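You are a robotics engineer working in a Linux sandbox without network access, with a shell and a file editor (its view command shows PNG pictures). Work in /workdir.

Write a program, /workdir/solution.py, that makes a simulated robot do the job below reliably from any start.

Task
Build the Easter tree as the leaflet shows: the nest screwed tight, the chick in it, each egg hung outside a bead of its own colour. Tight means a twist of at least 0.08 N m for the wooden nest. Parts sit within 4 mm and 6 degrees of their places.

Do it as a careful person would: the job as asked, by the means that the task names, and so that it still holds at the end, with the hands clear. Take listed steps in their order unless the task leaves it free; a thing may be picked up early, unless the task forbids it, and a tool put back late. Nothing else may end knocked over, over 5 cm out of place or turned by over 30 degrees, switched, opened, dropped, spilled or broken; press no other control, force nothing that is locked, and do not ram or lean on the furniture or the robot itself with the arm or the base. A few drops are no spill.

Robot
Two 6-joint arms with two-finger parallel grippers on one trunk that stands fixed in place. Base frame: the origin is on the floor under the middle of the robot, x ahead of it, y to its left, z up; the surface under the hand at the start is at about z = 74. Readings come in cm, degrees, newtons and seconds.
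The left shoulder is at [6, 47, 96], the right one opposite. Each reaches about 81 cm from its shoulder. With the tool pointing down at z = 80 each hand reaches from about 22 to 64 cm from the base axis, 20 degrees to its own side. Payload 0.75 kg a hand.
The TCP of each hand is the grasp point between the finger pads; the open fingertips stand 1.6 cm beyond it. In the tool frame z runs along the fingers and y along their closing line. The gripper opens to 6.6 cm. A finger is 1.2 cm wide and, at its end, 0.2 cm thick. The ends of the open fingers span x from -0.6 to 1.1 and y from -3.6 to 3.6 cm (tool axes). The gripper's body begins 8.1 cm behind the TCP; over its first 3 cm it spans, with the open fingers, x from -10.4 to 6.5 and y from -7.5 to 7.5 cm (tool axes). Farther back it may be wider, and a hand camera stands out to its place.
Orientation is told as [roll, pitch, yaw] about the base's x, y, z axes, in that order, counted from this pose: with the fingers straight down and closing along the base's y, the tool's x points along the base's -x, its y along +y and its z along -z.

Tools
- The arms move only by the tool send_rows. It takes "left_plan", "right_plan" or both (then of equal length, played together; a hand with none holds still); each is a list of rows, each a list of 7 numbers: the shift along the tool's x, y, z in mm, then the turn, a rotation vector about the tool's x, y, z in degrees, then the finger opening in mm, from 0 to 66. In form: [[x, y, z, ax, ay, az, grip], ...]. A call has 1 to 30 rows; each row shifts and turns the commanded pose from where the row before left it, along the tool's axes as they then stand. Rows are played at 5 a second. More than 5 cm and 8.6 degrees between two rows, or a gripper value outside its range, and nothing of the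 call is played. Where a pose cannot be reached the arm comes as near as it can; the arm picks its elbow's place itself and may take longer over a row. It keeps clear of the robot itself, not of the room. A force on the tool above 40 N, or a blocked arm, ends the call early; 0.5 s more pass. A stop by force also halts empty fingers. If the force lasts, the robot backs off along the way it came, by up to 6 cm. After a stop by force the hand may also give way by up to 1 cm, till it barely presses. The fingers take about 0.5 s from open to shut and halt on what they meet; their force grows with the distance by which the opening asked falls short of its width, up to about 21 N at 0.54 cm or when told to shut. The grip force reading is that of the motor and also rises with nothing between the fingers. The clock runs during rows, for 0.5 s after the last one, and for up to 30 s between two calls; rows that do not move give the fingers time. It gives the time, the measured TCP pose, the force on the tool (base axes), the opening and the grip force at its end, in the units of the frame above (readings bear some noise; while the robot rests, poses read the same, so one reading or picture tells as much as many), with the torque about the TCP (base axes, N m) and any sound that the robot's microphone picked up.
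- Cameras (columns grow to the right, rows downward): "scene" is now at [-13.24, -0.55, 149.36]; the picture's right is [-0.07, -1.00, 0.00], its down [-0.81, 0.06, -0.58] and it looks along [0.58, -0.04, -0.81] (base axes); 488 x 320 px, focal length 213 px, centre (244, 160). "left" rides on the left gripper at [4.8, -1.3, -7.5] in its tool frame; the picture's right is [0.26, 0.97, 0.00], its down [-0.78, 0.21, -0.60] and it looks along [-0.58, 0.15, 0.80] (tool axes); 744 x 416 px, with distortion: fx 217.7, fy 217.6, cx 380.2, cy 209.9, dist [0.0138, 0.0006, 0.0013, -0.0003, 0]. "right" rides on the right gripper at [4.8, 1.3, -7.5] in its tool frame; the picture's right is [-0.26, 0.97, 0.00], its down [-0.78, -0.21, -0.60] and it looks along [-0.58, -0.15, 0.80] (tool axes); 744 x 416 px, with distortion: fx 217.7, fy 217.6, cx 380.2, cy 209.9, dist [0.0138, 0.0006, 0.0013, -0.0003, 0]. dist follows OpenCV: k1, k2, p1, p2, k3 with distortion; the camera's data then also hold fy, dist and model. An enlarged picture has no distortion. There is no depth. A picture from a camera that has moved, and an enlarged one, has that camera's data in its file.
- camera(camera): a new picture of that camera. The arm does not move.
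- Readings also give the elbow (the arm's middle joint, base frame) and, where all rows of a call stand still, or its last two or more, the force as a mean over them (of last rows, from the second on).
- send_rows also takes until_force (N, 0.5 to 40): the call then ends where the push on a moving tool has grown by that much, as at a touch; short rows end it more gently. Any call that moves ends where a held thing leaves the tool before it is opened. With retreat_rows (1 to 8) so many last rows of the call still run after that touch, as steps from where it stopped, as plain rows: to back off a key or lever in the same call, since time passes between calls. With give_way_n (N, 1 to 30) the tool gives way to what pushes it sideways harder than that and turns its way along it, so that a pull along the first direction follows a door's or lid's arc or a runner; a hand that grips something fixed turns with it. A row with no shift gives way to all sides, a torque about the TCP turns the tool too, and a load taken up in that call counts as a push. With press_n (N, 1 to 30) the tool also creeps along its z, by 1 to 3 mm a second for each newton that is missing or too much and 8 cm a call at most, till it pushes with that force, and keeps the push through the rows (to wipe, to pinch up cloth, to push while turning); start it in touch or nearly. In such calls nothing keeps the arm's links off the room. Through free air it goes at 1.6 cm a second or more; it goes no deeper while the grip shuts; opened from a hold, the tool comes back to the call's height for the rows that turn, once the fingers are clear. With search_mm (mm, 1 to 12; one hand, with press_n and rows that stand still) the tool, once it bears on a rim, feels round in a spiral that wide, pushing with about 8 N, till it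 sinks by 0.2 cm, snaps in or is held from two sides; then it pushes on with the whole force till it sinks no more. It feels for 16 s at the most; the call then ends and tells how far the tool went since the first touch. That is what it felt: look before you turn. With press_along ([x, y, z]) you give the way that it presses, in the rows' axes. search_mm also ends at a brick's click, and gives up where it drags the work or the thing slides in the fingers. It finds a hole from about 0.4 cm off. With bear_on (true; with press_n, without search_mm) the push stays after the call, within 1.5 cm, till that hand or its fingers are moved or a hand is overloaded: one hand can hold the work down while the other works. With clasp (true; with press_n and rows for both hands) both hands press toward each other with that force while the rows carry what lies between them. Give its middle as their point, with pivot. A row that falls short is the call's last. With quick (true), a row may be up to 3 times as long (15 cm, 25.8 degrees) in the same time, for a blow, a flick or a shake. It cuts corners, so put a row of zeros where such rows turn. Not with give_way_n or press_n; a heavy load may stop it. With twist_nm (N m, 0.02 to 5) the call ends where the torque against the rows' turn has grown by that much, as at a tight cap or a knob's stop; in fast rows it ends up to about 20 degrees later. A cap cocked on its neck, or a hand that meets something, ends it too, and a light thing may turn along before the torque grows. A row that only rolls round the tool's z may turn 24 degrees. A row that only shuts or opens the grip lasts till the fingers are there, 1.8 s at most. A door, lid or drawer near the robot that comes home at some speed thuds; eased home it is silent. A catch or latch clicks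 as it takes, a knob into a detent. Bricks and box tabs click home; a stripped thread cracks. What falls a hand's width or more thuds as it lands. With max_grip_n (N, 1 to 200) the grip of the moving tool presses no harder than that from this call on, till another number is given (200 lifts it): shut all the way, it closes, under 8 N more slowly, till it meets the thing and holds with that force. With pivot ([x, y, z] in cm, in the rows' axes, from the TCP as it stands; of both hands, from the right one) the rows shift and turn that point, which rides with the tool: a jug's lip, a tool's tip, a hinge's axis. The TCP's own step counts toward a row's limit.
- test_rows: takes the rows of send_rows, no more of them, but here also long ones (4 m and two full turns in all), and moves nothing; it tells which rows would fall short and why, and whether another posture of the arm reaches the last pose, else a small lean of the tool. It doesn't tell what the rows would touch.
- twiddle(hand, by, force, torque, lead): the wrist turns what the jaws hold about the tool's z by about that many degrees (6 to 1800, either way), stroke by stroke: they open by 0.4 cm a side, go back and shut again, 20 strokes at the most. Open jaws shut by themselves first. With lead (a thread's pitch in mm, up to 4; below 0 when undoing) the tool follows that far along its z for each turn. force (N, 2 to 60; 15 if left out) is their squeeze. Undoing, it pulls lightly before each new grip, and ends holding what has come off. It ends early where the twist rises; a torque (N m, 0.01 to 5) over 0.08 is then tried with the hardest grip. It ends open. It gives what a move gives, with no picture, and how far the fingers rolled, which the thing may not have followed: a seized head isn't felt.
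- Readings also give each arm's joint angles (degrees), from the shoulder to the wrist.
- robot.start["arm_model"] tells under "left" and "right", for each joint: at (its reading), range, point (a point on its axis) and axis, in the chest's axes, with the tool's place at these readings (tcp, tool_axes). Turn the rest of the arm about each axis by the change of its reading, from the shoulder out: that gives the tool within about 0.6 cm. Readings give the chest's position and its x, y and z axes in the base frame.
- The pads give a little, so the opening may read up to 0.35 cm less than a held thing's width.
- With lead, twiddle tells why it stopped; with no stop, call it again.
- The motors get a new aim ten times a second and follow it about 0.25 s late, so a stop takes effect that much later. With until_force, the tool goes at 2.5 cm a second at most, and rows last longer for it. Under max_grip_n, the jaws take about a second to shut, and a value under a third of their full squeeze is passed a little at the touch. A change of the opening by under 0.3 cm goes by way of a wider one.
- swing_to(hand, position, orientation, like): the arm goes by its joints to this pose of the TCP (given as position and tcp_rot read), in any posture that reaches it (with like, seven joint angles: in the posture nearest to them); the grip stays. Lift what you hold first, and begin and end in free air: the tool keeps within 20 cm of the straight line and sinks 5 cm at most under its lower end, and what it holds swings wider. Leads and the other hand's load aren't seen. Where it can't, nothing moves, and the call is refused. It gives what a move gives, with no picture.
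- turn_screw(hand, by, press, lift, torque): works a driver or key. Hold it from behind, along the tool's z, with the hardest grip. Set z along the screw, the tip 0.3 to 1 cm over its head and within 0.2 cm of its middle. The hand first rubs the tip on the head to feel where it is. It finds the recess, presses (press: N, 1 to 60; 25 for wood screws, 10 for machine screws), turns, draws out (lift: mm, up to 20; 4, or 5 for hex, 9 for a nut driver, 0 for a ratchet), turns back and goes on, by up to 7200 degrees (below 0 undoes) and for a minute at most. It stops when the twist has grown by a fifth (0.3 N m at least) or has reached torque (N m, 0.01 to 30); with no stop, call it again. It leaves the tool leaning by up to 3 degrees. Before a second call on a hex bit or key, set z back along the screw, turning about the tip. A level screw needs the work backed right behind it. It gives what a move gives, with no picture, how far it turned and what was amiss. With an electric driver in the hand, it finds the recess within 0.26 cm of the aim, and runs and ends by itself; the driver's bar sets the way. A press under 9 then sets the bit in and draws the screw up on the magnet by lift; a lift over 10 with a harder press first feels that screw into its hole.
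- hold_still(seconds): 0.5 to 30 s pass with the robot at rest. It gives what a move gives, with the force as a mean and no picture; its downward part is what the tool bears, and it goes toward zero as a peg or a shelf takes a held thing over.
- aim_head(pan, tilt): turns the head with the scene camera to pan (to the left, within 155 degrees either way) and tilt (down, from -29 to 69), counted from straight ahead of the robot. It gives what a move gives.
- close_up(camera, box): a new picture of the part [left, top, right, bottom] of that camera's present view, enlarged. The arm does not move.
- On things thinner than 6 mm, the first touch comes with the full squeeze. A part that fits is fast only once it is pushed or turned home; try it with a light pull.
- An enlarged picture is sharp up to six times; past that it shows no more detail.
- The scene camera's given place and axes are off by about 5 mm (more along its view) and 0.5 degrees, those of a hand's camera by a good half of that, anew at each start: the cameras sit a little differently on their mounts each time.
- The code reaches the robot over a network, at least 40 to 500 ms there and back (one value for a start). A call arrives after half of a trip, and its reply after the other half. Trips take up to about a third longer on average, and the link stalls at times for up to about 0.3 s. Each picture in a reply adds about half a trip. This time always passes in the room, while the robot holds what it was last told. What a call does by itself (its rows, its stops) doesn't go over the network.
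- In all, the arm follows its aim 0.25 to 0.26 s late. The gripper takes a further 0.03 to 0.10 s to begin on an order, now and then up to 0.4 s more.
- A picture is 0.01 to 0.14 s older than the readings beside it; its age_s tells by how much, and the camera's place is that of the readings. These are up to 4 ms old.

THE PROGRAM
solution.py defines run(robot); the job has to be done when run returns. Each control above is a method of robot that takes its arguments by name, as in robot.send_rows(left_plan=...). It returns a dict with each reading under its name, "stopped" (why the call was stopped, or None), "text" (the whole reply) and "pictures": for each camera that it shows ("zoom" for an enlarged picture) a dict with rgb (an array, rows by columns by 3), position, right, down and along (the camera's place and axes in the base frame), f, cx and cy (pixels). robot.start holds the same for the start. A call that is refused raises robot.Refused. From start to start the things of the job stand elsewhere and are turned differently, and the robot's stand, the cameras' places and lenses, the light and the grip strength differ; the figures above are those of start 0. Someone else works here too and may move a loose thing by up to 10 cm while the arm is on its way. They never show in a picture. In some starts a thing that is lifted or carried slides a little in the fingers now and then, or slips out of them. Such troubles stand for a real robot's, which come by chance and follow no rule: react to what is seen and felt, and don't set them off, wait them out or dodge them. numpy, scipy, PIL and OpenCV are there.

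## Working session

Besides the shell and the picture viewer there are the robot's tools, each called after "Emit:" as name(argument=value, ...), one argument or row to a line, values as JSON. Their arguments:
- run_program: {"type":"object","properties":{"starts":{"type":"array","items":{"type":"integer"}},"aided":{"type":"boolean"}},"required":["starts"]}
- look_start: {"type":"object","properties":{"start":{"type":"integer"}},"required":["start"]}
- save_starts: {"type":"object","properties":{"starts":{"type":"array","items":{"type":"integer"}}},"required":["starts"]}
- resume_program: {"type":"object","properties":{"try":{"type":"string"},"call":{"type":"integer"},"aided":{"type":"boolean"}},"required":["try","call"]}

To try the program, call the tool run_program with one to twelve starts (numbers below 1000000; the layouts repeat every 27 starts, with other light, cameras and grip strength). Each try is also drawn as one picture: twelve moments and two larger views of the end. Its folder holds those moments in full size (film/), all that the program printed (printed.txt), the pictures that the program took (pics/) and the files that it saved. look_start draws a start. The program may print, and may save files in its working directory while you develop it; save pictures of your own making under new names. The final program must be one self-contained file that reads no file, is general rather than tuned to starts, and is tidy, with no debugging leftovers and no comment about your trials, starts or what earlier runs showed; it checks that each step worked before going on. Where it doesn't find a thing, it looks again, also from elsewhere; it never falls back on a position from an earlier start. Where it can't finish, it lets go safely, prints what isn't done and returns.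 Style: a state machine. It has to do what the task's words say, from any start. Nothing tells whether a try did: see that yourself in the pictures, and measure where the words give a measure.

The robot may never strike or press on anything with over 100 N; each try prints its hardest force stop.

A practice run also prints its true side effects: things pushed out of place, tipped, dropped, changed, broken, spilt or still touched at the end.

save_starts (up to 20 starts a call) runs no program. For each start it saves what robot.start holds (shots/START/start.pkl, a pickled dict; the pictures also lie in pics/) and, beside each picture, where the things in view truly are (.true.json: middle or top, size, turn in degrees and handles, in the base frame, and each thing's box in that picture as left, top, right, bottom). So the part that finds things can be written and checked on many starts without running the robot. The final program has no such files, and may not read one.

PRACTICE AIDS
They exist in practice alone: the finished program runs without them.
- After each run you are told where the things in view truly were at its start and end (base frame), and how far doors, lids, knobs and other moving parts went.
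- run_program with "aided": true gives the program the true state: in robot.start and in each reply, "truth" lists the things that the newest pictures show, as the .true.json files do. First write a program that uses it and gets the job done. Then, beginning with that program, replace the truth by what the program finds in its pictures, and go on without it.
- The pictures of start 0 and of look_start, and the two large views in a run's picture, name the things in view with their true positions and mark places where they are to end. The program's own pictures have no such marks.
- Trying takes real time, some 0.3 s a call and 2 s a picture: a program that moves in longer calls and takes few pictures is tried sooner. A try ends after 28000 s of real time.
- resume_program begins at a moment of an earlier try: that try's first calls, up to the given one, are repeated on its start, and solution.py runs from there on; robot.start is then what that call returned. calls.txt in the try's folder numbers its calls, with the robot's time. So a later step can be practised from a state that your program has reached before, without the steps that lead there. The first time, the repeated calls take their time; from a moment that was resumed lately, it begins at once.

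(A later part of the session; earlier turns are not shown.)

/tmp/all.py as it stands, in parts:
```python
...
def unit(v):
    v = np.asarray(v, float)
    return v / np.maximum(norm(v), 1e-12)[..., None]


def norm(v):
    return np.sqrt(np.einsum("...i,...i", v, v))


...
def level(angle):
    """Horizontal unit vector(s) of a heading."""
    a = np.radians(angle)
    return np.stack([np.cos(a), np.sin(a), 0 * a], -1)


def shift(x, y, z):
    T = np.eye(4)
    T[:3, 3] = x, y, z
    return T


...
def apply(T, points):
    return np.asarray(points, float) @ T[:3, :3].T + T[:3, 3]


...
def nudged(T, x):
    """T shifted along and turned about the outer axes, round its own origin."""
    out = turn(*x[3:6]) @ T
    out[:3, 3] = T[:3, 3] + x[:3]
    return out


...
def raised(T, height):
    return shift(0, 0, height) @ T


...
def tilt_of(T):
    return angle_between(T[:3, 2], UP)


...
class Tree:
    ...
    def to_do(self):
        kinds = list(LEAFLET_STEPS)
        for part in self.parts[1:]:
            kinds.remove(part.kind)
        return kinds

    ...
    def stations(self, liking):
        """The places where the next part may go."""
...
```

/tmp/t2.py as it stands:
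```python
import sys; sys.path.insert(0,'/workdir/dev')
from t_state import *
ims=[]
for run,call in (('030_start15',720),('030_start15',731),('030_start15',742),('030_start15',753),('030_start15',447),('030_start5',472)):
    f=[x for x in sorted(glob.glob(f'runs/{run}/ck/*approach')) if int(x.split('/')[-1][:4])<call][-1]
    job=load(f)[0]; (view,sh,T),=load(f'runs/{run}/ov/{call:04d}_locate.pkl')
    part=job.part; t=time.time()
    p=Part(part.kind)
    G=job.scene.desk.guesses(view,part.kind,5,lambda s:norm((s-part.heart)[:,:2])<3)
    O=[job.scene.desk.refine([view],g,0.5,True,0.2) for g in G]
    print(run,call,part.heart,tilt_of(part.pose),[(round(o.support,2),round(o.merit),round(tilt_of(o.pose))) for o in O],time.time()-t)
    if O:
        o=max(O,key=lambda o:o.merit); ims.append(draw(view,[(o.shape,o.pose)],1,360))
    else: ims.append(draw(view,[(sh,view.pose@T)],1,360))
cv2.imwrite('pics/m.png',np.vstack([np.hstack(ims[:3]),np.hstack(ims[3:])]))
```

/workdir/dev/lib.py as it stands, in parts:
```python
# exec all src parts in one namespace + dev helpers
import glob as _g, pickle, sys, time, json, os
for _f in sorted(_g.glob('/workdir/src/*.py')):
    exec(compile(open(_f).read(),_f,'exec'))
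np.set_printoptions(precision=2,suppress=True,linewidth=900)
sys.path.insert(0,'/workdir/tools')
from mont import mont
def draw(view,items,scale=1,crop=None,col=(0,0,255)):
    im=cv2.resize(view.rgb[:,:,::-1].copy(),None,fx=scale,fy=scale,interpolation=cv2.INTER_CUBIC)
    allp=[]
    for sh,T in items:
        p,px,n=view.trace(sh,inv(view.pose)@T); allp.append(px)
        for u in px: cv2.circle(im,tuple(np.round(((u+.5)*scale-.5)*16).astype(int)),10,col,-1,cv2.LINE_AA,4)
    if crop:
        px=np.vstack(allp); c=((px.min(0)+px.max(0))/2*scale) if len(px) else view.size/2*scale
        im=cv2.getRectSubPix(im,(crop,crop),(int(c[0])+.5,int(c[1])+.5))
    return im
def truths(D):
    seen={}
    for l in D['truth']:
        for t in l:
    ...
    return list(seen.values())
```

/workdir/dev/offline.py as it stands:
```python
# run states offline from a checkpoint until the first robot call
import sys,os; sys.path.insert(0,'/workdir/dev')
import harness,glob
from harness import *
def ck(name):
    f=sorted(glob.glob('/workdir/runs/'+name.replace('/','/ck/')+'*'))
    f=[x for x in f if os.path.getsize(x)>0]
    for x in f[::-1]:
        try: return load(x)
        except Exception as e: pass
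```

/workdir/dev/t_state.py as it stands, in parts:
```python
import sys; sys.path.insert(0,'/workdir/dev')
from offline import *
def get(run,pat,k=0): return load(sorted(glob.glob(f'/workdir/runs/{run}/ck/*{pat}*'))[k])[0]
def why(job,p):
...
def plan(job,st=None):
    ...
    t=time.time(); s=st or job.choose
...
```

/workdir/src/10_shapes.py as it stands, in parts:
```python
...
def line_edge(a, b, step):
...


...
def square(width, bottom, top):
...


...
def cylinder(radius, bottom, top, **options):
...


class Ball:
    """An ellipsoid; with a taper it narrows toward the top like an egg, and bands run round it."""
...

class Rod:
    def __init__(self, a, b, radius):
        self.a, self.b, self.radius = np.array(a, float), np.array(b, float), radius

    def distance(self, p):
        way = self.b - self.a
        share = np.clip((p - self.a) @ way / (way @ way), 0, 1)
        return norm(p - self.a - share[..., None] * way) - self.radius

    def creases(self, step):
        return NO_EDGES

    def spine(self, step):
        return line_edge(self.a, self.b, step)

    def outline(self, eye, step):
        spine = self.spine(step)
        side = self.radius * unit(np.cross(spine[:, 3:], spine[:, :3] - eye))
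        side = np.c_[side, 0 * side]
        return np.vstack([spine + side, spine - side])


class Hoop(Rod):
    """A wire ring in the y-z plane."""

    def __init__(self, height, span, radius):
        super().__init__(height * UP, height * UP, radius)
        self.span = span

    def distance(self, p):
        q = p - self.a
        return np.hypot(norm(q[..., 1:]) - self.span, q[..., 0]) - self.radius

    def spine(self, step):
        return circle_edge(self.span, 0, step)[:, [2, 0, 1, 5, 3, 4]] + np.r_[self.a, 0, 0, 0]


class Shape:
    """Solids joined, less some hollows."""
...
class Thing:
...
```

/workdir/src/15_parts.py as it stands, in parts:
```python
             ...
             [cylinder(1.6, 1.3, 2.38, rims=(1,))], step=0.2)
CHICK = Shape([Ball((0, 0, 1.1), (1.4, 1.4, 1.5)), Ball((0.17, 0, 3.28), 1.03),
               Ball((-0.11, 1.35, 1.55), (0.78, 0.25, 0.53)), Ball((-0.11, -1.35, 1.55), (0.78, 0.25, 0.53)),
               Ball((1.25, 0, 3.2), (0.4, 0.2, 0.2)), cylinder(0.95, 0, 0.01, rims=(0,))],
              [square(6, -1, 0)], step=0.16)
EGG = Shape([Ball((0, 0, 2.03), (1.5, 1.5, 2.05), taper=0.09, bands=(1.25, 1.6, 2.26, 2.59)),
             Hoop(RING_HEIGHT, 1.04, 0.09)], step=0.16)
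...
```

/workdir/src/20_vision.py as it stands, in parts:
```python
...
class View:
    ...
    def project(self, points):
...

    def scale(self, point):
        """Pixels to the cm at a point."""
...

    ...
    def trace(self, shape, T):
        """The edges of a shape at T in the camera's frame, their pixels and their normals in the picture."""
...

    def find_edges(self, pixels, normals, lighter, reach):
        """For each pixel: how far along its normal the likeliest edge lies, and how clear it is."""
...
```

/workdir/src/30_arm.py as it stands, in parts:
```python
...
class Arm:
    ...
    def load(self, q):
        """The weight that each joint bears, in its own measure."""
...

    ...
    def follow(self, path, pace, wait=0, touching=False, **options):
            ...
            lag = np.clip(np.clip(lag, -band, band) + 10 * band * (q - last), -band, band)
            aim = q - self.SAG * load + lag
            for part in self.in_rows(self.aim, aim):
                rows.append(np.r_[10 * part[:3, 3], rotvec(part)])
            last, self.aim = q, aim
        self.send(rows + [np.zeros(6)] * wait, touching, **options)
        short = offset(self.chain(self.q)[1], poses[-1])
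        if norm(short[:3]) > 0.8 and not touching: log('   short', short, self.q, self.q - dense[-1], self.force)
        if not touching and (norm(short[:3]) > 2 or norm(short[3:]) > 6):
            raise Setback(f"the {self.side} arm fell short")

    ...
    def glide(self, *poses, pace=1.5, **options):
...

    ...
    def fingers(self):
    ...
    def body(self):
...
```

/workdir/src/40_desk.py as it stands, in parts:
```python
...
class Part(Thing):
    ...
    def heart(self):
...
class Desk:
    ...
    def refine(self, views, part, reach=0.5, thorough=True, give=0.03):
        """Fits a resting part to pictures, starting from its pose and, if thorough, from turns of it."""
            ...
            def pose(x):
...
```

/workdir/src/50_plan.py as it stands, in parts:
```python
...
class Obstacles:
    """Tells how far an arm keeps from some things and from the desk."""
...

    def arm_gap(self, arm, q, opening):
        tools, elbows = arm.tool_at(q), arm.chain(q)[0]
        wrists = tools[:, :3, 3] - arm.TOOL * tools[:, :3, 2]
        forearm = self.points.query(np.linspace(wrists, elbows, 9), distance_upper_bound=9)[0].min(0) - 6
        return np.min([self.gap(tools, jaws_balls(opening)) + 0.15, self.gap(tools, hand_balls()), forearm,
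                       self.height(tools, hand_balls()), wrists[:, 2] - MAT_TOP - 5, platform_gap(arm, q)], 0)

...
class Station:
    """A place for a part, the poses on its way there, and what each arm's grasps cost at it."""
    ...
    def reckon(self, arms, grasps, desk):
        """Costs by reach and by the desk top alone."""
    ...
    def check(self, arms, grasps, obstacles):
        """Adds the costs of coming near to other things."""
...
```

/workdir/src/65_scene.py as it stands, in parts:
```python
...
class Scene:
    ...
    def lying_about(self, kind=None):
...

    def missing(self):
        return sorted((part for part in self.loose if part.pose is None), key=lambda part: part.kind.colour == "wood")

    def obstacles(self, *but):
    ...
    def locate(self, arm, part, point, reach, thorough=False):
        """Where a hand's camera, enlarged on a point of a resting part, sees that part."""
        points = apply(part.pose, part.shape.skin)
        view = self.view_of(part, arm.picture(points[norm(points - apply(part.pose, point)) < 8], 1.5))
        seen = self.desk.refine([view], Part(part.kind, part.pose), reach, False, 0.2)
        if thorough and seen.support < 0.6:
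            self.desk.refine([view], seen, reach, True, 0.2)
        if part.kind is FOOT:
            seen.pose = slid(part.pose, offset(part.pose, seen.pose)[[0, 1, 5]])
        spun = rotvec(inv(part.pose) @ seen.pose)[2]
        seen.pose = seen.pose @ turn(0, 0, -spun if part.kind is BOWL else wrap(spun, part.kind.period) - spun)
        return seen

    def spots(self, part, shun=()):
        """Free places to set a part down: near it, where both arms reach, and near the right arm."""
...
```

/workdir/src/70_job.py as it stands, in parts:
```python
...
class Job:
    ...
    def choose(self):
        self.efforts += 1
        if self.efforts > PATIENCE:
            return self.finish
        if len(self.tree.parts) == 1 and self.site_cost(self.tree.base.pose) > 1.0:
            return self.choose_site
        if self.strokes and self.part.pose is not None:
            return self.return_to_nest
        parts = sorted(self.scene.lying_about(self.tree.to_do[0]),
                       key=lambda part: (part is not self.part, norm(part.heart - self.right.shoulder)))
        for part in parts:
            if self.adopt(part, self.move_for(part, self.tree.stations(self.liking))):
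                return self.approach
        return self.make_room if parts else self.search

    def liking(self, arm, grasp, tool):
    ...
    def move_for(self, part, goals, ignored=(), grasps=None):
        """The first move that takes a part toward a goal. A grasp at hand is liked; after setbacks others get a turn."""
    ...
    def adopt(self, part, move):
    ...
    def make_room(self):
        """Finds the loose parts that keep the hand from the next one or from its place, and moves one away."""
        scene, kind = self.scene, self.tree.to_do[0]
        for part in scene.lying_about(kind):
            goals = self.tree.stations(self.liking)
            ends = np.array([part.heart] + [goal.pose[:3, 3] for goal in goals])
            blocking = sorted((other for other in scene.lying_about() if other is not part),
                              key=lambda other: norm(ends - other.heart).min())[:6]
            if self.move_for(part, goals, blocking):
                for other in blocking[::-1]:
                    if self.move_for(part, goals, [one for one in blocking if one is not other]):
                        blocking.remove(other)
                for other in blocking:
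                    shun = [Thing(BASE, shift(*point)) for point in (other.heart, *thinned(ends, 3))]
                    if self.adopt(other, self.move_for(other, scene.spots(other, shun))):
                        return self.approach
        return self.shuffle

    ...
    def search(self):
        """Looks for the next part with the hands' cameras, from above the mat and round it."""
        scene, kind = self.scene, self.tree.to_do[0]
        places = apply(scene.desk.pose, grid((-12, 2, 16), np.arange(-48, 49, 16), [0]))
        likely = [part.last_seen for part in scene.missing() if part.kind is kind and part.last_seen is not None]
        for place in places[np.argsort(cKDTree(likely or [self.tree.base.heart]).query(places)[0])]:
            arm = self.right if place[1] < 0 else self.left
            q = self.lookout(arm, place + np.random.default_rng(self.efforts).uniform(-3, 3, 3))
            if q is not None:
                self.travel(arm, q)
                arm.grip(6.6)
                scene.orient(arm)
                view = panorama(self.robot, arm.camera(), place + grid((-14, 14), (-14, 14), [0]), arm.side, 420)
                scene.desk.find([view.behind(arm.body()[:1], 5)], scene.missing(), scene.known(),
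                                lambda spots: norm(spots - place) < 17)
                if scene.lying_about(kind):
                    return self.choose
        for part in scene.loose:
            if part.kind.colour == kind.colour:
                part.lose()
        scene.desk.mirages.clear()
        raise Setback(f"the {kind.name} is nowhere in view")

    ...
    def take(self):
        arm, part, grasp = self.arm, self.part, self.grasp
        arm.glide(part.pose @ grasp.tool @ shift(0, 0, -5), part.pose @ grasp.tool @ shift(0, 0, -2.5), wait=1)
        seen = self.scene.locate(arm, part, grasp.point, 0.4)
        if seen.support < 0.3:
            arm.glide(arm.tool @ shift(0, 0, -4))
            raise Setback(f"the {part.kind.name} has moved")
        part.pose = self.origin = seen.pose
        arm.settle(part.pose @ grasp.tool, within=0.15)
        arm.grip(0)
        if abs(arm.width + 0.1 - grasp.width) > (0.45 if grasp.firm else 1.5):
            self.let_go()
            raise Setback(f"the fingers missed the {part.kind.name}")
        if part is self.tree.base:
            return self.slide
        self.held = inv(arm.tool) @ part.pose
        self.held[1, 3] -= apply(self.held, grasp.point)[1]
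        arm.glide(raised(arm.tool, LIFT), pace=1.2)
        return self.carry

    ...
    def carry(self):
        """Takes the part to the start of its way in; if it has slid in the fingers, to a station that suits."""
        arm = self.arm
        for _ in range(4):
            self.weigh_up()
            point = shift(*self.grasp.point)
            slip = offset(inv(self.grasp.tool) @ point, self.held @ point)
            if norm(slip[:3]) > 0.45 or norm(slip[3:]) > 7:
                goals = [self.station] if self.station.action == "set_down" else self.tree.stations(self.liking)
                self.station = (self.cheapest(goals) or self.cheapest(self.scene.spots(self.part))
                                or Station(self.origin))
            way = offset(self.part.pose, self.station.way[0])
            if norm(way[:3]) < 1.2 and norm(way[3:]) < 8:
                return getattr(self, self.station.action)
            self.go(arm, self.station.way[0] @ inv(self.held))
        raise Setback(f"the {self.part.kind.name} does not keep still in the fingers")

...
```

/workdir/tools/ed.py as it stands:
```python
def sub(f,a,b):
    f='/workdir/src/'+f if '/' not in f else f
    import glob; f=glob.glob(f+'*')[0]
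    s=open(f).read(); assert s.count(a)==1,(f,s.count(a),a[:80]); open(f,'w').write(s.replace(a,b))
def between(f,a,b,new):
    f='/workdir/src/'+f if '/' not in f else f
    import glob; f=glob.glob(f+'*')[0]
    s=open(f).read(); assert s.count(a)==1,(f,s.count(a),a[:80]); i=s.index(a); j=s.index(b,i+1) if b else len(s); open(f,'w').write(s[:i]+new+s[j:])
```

View /workdir/pics/m.png

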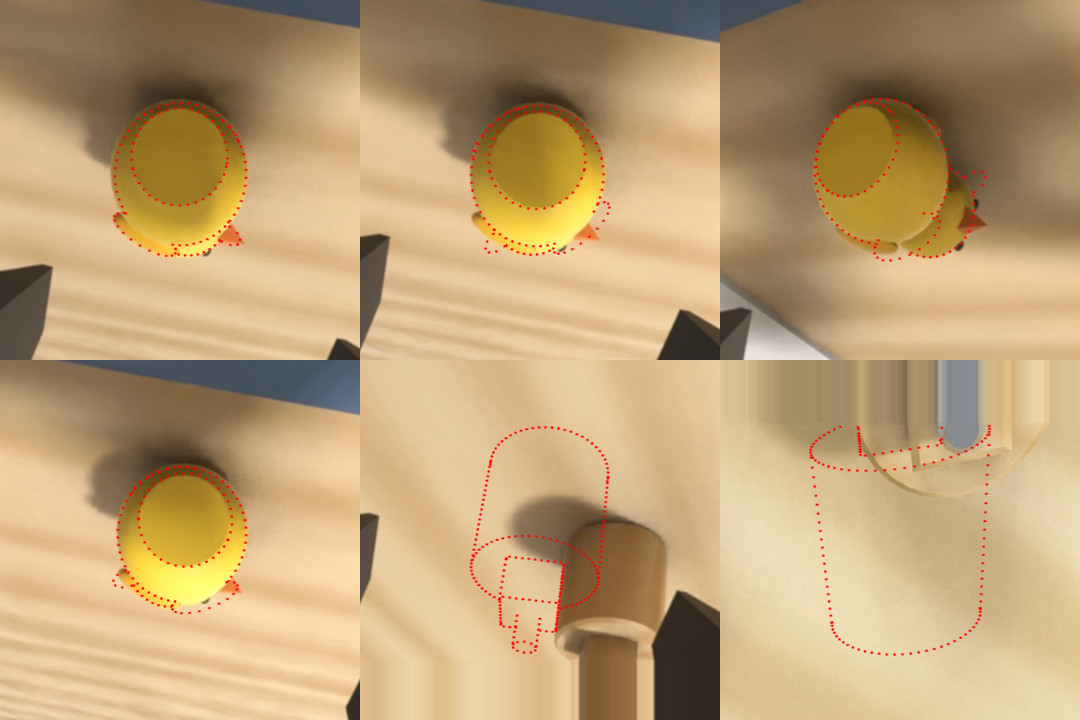

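```bash
cd /workdir; cat > /tmp/e.py <<'E'
import sys; sys.path.insert(0,'tools')
from ed import *
between('10','class Rod:','class Hoop','''class Rod:
    """A round bar from a to b; with a taper of 1 it runs to a point."""

    def __init__(self, a, b, radius, taper=0.0):
        self.a, self.b, self.radius, self.taper = np.array(a, float), np.array(b, float), radius, taper

    def distance(self, p):
        way = self.b - self.a
        share = np.clip((p - self.a) @ way / (way @ way), 0, 1)
        return norm(p - self.a - share[..., None] * way) - self.radius * (1 - self.taper * share)

    def creases(self, step):
        return NO_EDGES

    def spine(self, step):
        return line_edge(self.a, self.b, step / (1 + self.taper))

    def outline(self, eye, step):
        spine = self.spine(step)
        radii = self.radius * (1 - self.taper * (np.arange(len(spine))[:, None] + 0.5) / len(spine))
        side = radii * unit(np.cross(spine[:, 3:], spine[:, :3] - eye))
        side = np.c_[side, 0 * side]
        return np.vstack([spine + side, spine - side])


''')
sub('15','''               Ball((1.25, 0, 3.2), (0.4, 0.2, 0.2)), cylinder(0.95, 0, 0.01, rims=(0,))],''',
'''               Rod((1.1, 0, 3.2), (1.7, 0, 3.2), 0.3, taper=1), Ball((1.0, 0.45, 3.58), 0.13),
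               Ball((1.0, -0.45, 3.58), 0.13), cylinder(0.95, 0, 0.01, rims=(0,))],''')
E
python3 /tmp/e.py; cat > /tmp/t3.py <<'E'
import sys; sys.path.insert(0,'/workdir/dev')
from t_state import *
import re
ims=[]
for run in sorted(glob.glob('runs/030_*')):
    L=[l for l in open(run+'/log.txt') if 'fit locate chick' in l]
    calls=sorted({int(l.split()[0]) for l in L})
    for call in calls[-1:]+calls[1:2]:
        (view,sh,T),=load(f'{run}/ov/{call:04d}_locate.pkl')
        T=view.pose@T
        if tilt_of(T)>30: continue
        f=Fit(lambda x:[(view,CHICK,inv(view.pose)@nudged(T,x))],[.2,.2,.2,1,1,10],0.2); T=nudged(T,f.x)
        s=150/view.scale(T[:3,3])
        im=draw(view,[(CHICK,T)],s); c=(view.project(apply(T,(0.3,0,3.)))+.5)*s
        ims.append(cv2.resize(cv2.getRectSubPix(im,(560,560),tuple(map(float,c))),(330,330),interpolation=cv2.INTER_AREA)); print(round(f.support,2),end=' ')
ims=ims[:12]
while len(ims)%4: ims.append(0*ims[0])
cv2.imwrite('pics/m.png',np.vstack([np.hstack(ims[i:i+4]) for i in range(0,len(ims),4)]))
E
sed -i 's/astype(int)),10,col/astype(int)),int(10*max(1,scale)),col/' dev/lib.py; python3 /tmp/t3.py
```

```text
0.59 0.5 0.66 0.56 0.67 0.67 0.52 0.52 0.65 0.62 0.6 0.61 0.62 0.58 0.55 0.38 0.63 0.59 
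```

View /workdir/pics/m.png

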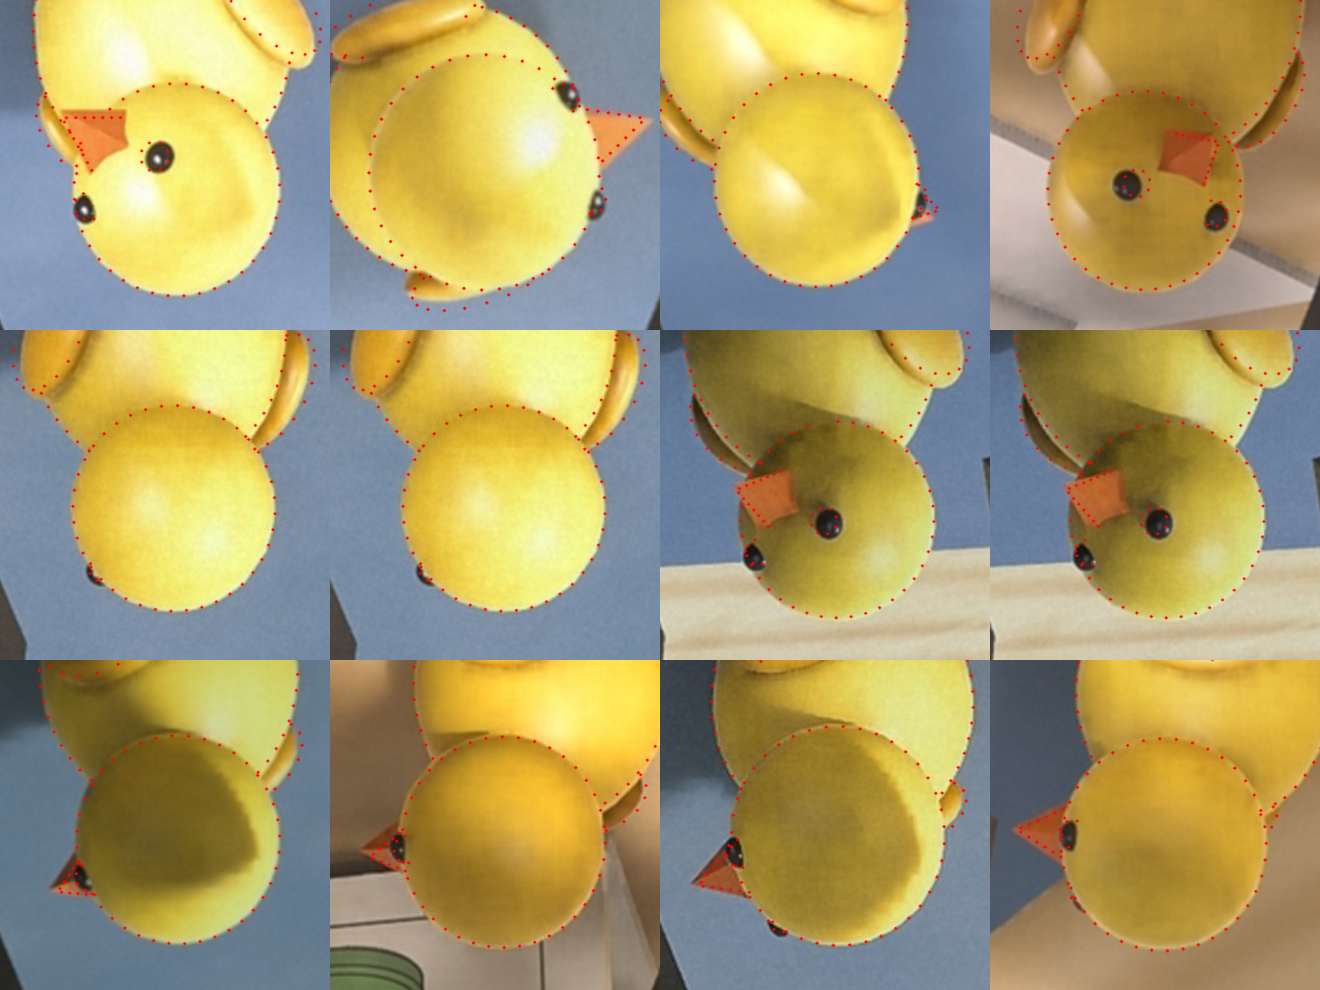

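```bash
cd /workdir; cat > /tmp/t4.py <<'E'
import sys; sys.path.insert(0,'/workdir/dev')
from t_state import *
V=[]
for run in sorted(glob.glob('runs/030_*')):
    calls=sorted({int(l.split()[0]) for l in open(run+'/log.txt') if 'fit locate chick' in l})
    for call in set(calls[-1:]+calls[1:2]):
        (view,sh,T),=load(f'{run}/ov/{call:04d}_locate.pkl')
        T=view.pose@T
        if tilt_of(T)<30: V.append([view,T])
def mk(p):
    return Shape([Ball((0, 0, 1.1), (1.4, 1.4, 1.5)), Ball((0.17, 0, 3.28), 1.03),
               Ball((p[0],p[1],p[2]), p[3:6]), Ball((p[0],-p[1],p[2]), p[3:6]),
               Rod((1.1, 0, p[6]), (p[7], 0, p[8]), p[9], taper=1), Ball((p[10],p[11],p[12]), p[13]),Ball((p[10],-p[11],p[12]), p[13]), cylinder(0.95, 0, 0.01, rims=(0,))],[square(6, -1, 0)], step=0.16)
p=np.array([-.11,1.35,1.55,.78,.25,.53,3.2,1.72,3.2,.33,1,.45,3.58,.13])
def score(sh):
    s=n=0
    for v,T in V:
        e,px,nr=v.trace(sh,inv(v.pose)@T); a,c=v.find_edges(px,nr,np.zeros(len(px),bool),5)
        s+=(c*np.exp(-.5*(a/1.8)**2)).sum(); n+=len(a)
    return s/n
for it in range(5):
    sh=mk(p); S=[]
    for x in V:
        f=Fit(lambda y:[(x[0],sh,inv(x[0].pose)@nudged(x[1],y))],[.2,.2,.2,1,1,10],0.2); x[1]=nudged(x[1],f.x); S.append(f.support)
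    b=score(sh); print(round(b,3),np.mean(S).round(3),p)
    for k in range(len(p)):
        for d in (.04,-.04,.02,-.02):
            q=p.copy(); q[k]+=d; s=score(mk(q))
            if s>b: b,p=s,q
print(p)
E
time python3 /tmp/t4.py
```

```text
0.637 0.581 [-0.11  1.35  1.55  0.78  0.25  0.53  3.2   1.72  3.2   0.33  1.    0.45  3.58  0.13]
0.743 0.689 [-0.09  1.29  1.59  0.76  0.23  0.57  3.26  1.68  3.16  0.39  0.98  0.49  3.62  0.13]
0.761 0.71 [-0.11  1.27  1.57  0.78  0.23  0.55  3.3   1.62  3.1   0.41  1.    0.49  3.62  0.13]
0.774 0.72 [-0.11  1.27  1.57  0.78  0.23  0.55  3.36  1.58  3.16  0.47  1.    0.49  3.62  0.13]
0.773 0.721 [-0.11  1.27  1.57  0.78  0.23  0.55  3.36  1.58  3.16  0.47  1.    0.49  3.62  0.13]
[-0.11  1.27  1.57  0.78  0.23  0.55  3.36  1.54  3.2   0.45  1.    0.49  3.62  0.13]
real	0m12.838s
user	0m12.944s
sys	0m0.072s
```

```bash
cd /workdir; cat > /tmp/e.py <<'E'
import sys; sys.path.insert(0,'tools')
from ed import *
between('15','CHICK = Shape(','EGG = Shape','''CHICK = Shape([Ball((0, 0, 1.1), (1.4, 1.4, 1.5)), Ball((0.17, 0, 3.28), 1.03), cylinder(0.95, 0, 0.01, rims=(0,)),
               Rod((1.1, 0, 3.24), (1.7, 0, 3.18), 0.38, taper=1),
               *(Ball((-0.11, 1.27 * side, 1.57), (0.78, 0.23, 0.55)) for side in (1, -1)),
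               *(Ball((1.0, 0.49 * side, 3.62), 0.13) for side in (1, -1))],
              [square(6, -1, 0)], step=0.16)
''')
sub('70','arm.body()[:1], 5','arm.fingers(), 5')
sub('30','norm(short[:3]) > 2 or','norm(short[:3]) > 2.5 or')
sub('65','''            self.desk.refine([view], seen, reach, True, 0.2)
''','''            self.desk.refine([view], seen, reach, True, 0.2)
        if thorough and seen.support < 0.6 and len(part.kind.rests) > 1:
            guesses = self.desk.guesses(view, part.kind, 4, lambda spots: norm((spots - part.heart)[:, :2]) < 3)
            seen = max(seen, seen, *(self.desk.refine([view], guess, give=0.2) for guess in guesses),
                       key=lambda option: option.merit)
''')
sub('65','''            seen = max(seen, seen, *(self.desk.refine([view], guess, give=0.2) for guess in guesses),
''','''            seen = max([seen] + [self.desk.refine([view], guess, give=0.2) for guess in guesses],
''')
# parts under the next one
sub('70','''        parts = sorted(self.scene.lying_about(self.tree.to_do[0]),
                       key=lambda part: (part is not self.part, norm(part.heart - self.right.shoulder)))
        for part in parts:
            if self.adopt(part, self.move_for(part, self.tree.stations(self.liking))):
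                return self.approach
        return self.make_room if parts else self.search
''','''        return self.clear_below

    def clear_below(self):
        """Moves away what the next branch or egg would brush against or put out of reach."""
        kind = self.tree.to_do[0]
        if isinstance(kind, (Branch, Egg)):
            places = [Thing(kind.shape, pose) for goal in self.tree.stations(self.liking)
                      for pose in (goal.pose, goal.way[0])]
            for part in self.scene.lying_under(places):
                if part.kind is not kind and self.adopt(part, self.move_for(part, self.scene.spots(part, places))):
                    return self.approach
        return self.choose_part

    def choose_part(self):
        scene, kind = self.scene, self.tree.to_do[0]
        parts = sorted(scene.lying_about(kind), key=lambda part: (
            min(norm(part.heart - self.tree.base.heart), 19), part is not self.part, part.heart[1]))
        for part in parts:
            if self.adopt(part, self.move_for(part, self.goals_for(part))):
                return self.approach
        return self.make_room if parts else self.search

    def goals_for(self, part, ignored=()):
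        """The places on the tree that a part gets to without touching a loose one."""
        loose = Obstacles(self.scene.desk, [other for other in self.scene.lying_about() if other not in (part, *ignored)])
        return [goal for goal in self.tree.stations(self.liking)
                if loose.gap(np.array([*goal.way, goal.pose]), part.kind.balls).min() > 1]
''')
sub('65','''    def missing(self):''','''    def lying_under(self, things):
        """The loose parts that have some things close above them."""
        points = np.vstack([apply(thing.pose, thing.shape.skin) for thing in things])
        return [part for part in self.lying_about()
                if np.any((norm((points - part.heart)[:, :2]) < 4.5) & (points[:, 2] < MAT_TOP + 16))]

    def missing(self):''')
sub('70','''            goals = self.tree.stations(self.liking)
            ends = np.array([part.heart] + [goal.pose[:3, 3] for goal in goals])
''','''            ends = np.array([part.heart] + [goal.pose[:3, 3] for goal in self.tree.stations(self.liking)])
''')
sub('70','''            if self.move_for(part, goals, blocking):
                for other in blocking[::-1]:
                    if self.move_for(part, goals, [one for one in blocking if one is not other]):
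                        blocking.remove(other)
''','''            if self.move_for(part, self.goals_for(part, blocking), blocking):
                for other in blocking[::-1]:
                    fewer = [one for one in blocking if one is not other]
                    if self.move_for(part, self.goals_for(part, fewer), fewer):
                        blocking = fewer
''')
sub('70','''else self.tree.stations(self.liking)
''','''else self.goals_for(self.part)
''')
sub('70','''        arm.glide(raised(arm.tool, LIFT), pace=1.2)
''','''        arm.glide(raised(arm.tool, self.scene.obstacles(part).headroom(part)), pace=1.2)
''')
sub('50','''    def arm_gap(self''','''    def headroom(self, part):
        """How high to lift a part: less than usual where something is above it."""
        heights = np.linspace(1, LIFT, 7)
        gaps = self.gap(np.array([raised(part.pose, height) for height in heights]), part.kind.balls)
        return heights[np.argmax(np.minimum(np.minimum(gaps, heights), 1.5) + heights / 8)]

    def arm_gap(self''')
E
python3 /tmp/e.py; tools/lint; python3 /tmp/t2.py | sed 's/np.float64//g'
```

```text
030_start15 720 [71.77 20.21 75.2 ] 100.63791149643191 [((0.53), 5, 101), ((0.2), -2, 104), ((0.26), -1, 0), ((0.24), -1, 103), ((0.3), 0, 99)] 1.686368703842163
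030_start15 731 [71.63 19.67 75.2 ] 103.697703524375 [((0.55), 5, 101), ((0.24), -1, 0), ((0.25), -1, 103), ((0.23), -1, 104), ((0.27), -1, 96)] 1.9110121726989746
030_start15 742 [71.23 20.15 76.  ] 0.014471354668473753 [((0.57), 6, 101), ((0.38), 1, 102), ((0.29), 0, 0), ((0.21), -2, 105), ((0.32), 1, 104)] 1.9122200012207031
030_start15 753 [70.97 19.59 75.2 ] 105.72527464083562 [((0.56), 5, 101), ((0.34), 1, 0), ((0.42), 2, 99), ((0.26), -1, 101), ((0.16), -2, 101)] 1.6760501861572266
030_start15 447 [46.28 32.41 75.7 ] 0.28102520691400057 [((0.15), -5, 0), ((0.16), -5, 0), ((0.07), -6, 89), ((0.04), -9, 0), ((0.16), -5, 92)] 0.4085836410522461
030_start5 472 [55.95 33.82 75.7 ] 0.13911703304795883 [((0.15), -5, 91), ((0.11), -4, 92), ((0.1), -5, 92), ((0.08), -8, 90), ((0.05), -8, 0)] 0.38029003143310547
```

```bash
cd /workdir; cat > /tmp/e.py <<'E'
import sys; sys.path.insert(0,'tools')
from ed import *
between('70','    def clear_below','    def choose_part','''    def clear_below(self):
        """Moves away the loose parts that the next one, once on the tree, would keep the hands from."""
        scene, kind, foot = self.scene, self.tree.to_do[0], self.tree.base.pose
        places = [Thing(kind.shape, goal.pose) for goal in self.tree.stations(self.liking)[::3]]
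        later = Obstacles(scene.desk, self.tree.parts + places)
        crown = [Thing(BASE, shift(*way) @ foot) @ () for way in 9 * level(np.arange(0, 360, 45))]
        for part in scene.lying_about():
            if part.kind is not kind and norm(part.heart - foot[:3, 3]) < 18:
                here = Station(part.pose)
                here.reckon(self.arms, part.kind.grasps, scene.desk)
                here.check(self.arms, part.kind.grasps, later)
                if here.costs.min() > 4 and self.adopt(part, self.move_for(part, scene.spots(part, crown))):
                    return self.approach
        return self.choose_part

'''.replace(' @ ()',''))
between('65','    def lying_under','    def missing','')
E
python3 /tmp/e.py; tools/lint; cat > /tmp/t5.py <<'E'
import sys; sys.path.insert(0,'/workdir/dev')
from t_state import *
for run in ['030_start12','030_start9','030_start5']:
    last=None
    for f in sorted(glob.glob(f'runs/{run}/ck/*_choose')):
        job=load(f)[0]; n=len(job.tree.parts)
        if n==last or n==1: continue
        last=n; t=time.time(); s=job.clear_below()
        if s.__name__=='approach': print(run,n,job.tree.to_do[0].name,'->',job.part.kind.name,job.part.heart,job.station.pose[:3,3],job.tree.base.heart)
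    print(run,time.time()-t)
job=get('030_start12','0675*choose'); plan(job); print(job.part.heart, job.scene.obstacles(job.part).headroom(job.part))
E
time python3 /tmp/t5.py
```

```text
030_start12 0.5141785144805908
030_start9 0.0024585723876953125
030_start5 0.002483844757080078
clear_below choose_part approach right pink egg op4.2 p30 tool h86 t30 -> hang [ 30. -15.] t23 tool h-57 t26 [ 41.  26. 126.  72.  19.  68.] 1.3
[ 32.   -14.87  76.6 ] 1.5
real	0m21.567s
user	0m21.013s
sys	0m0.532s
```

```bash
cd /workdir
tools/bk r031; free -m | head -2
```

```text
               total        used        free      shared  buff/cache   available
Mem:            3984         387        3469          13         387        3596
```

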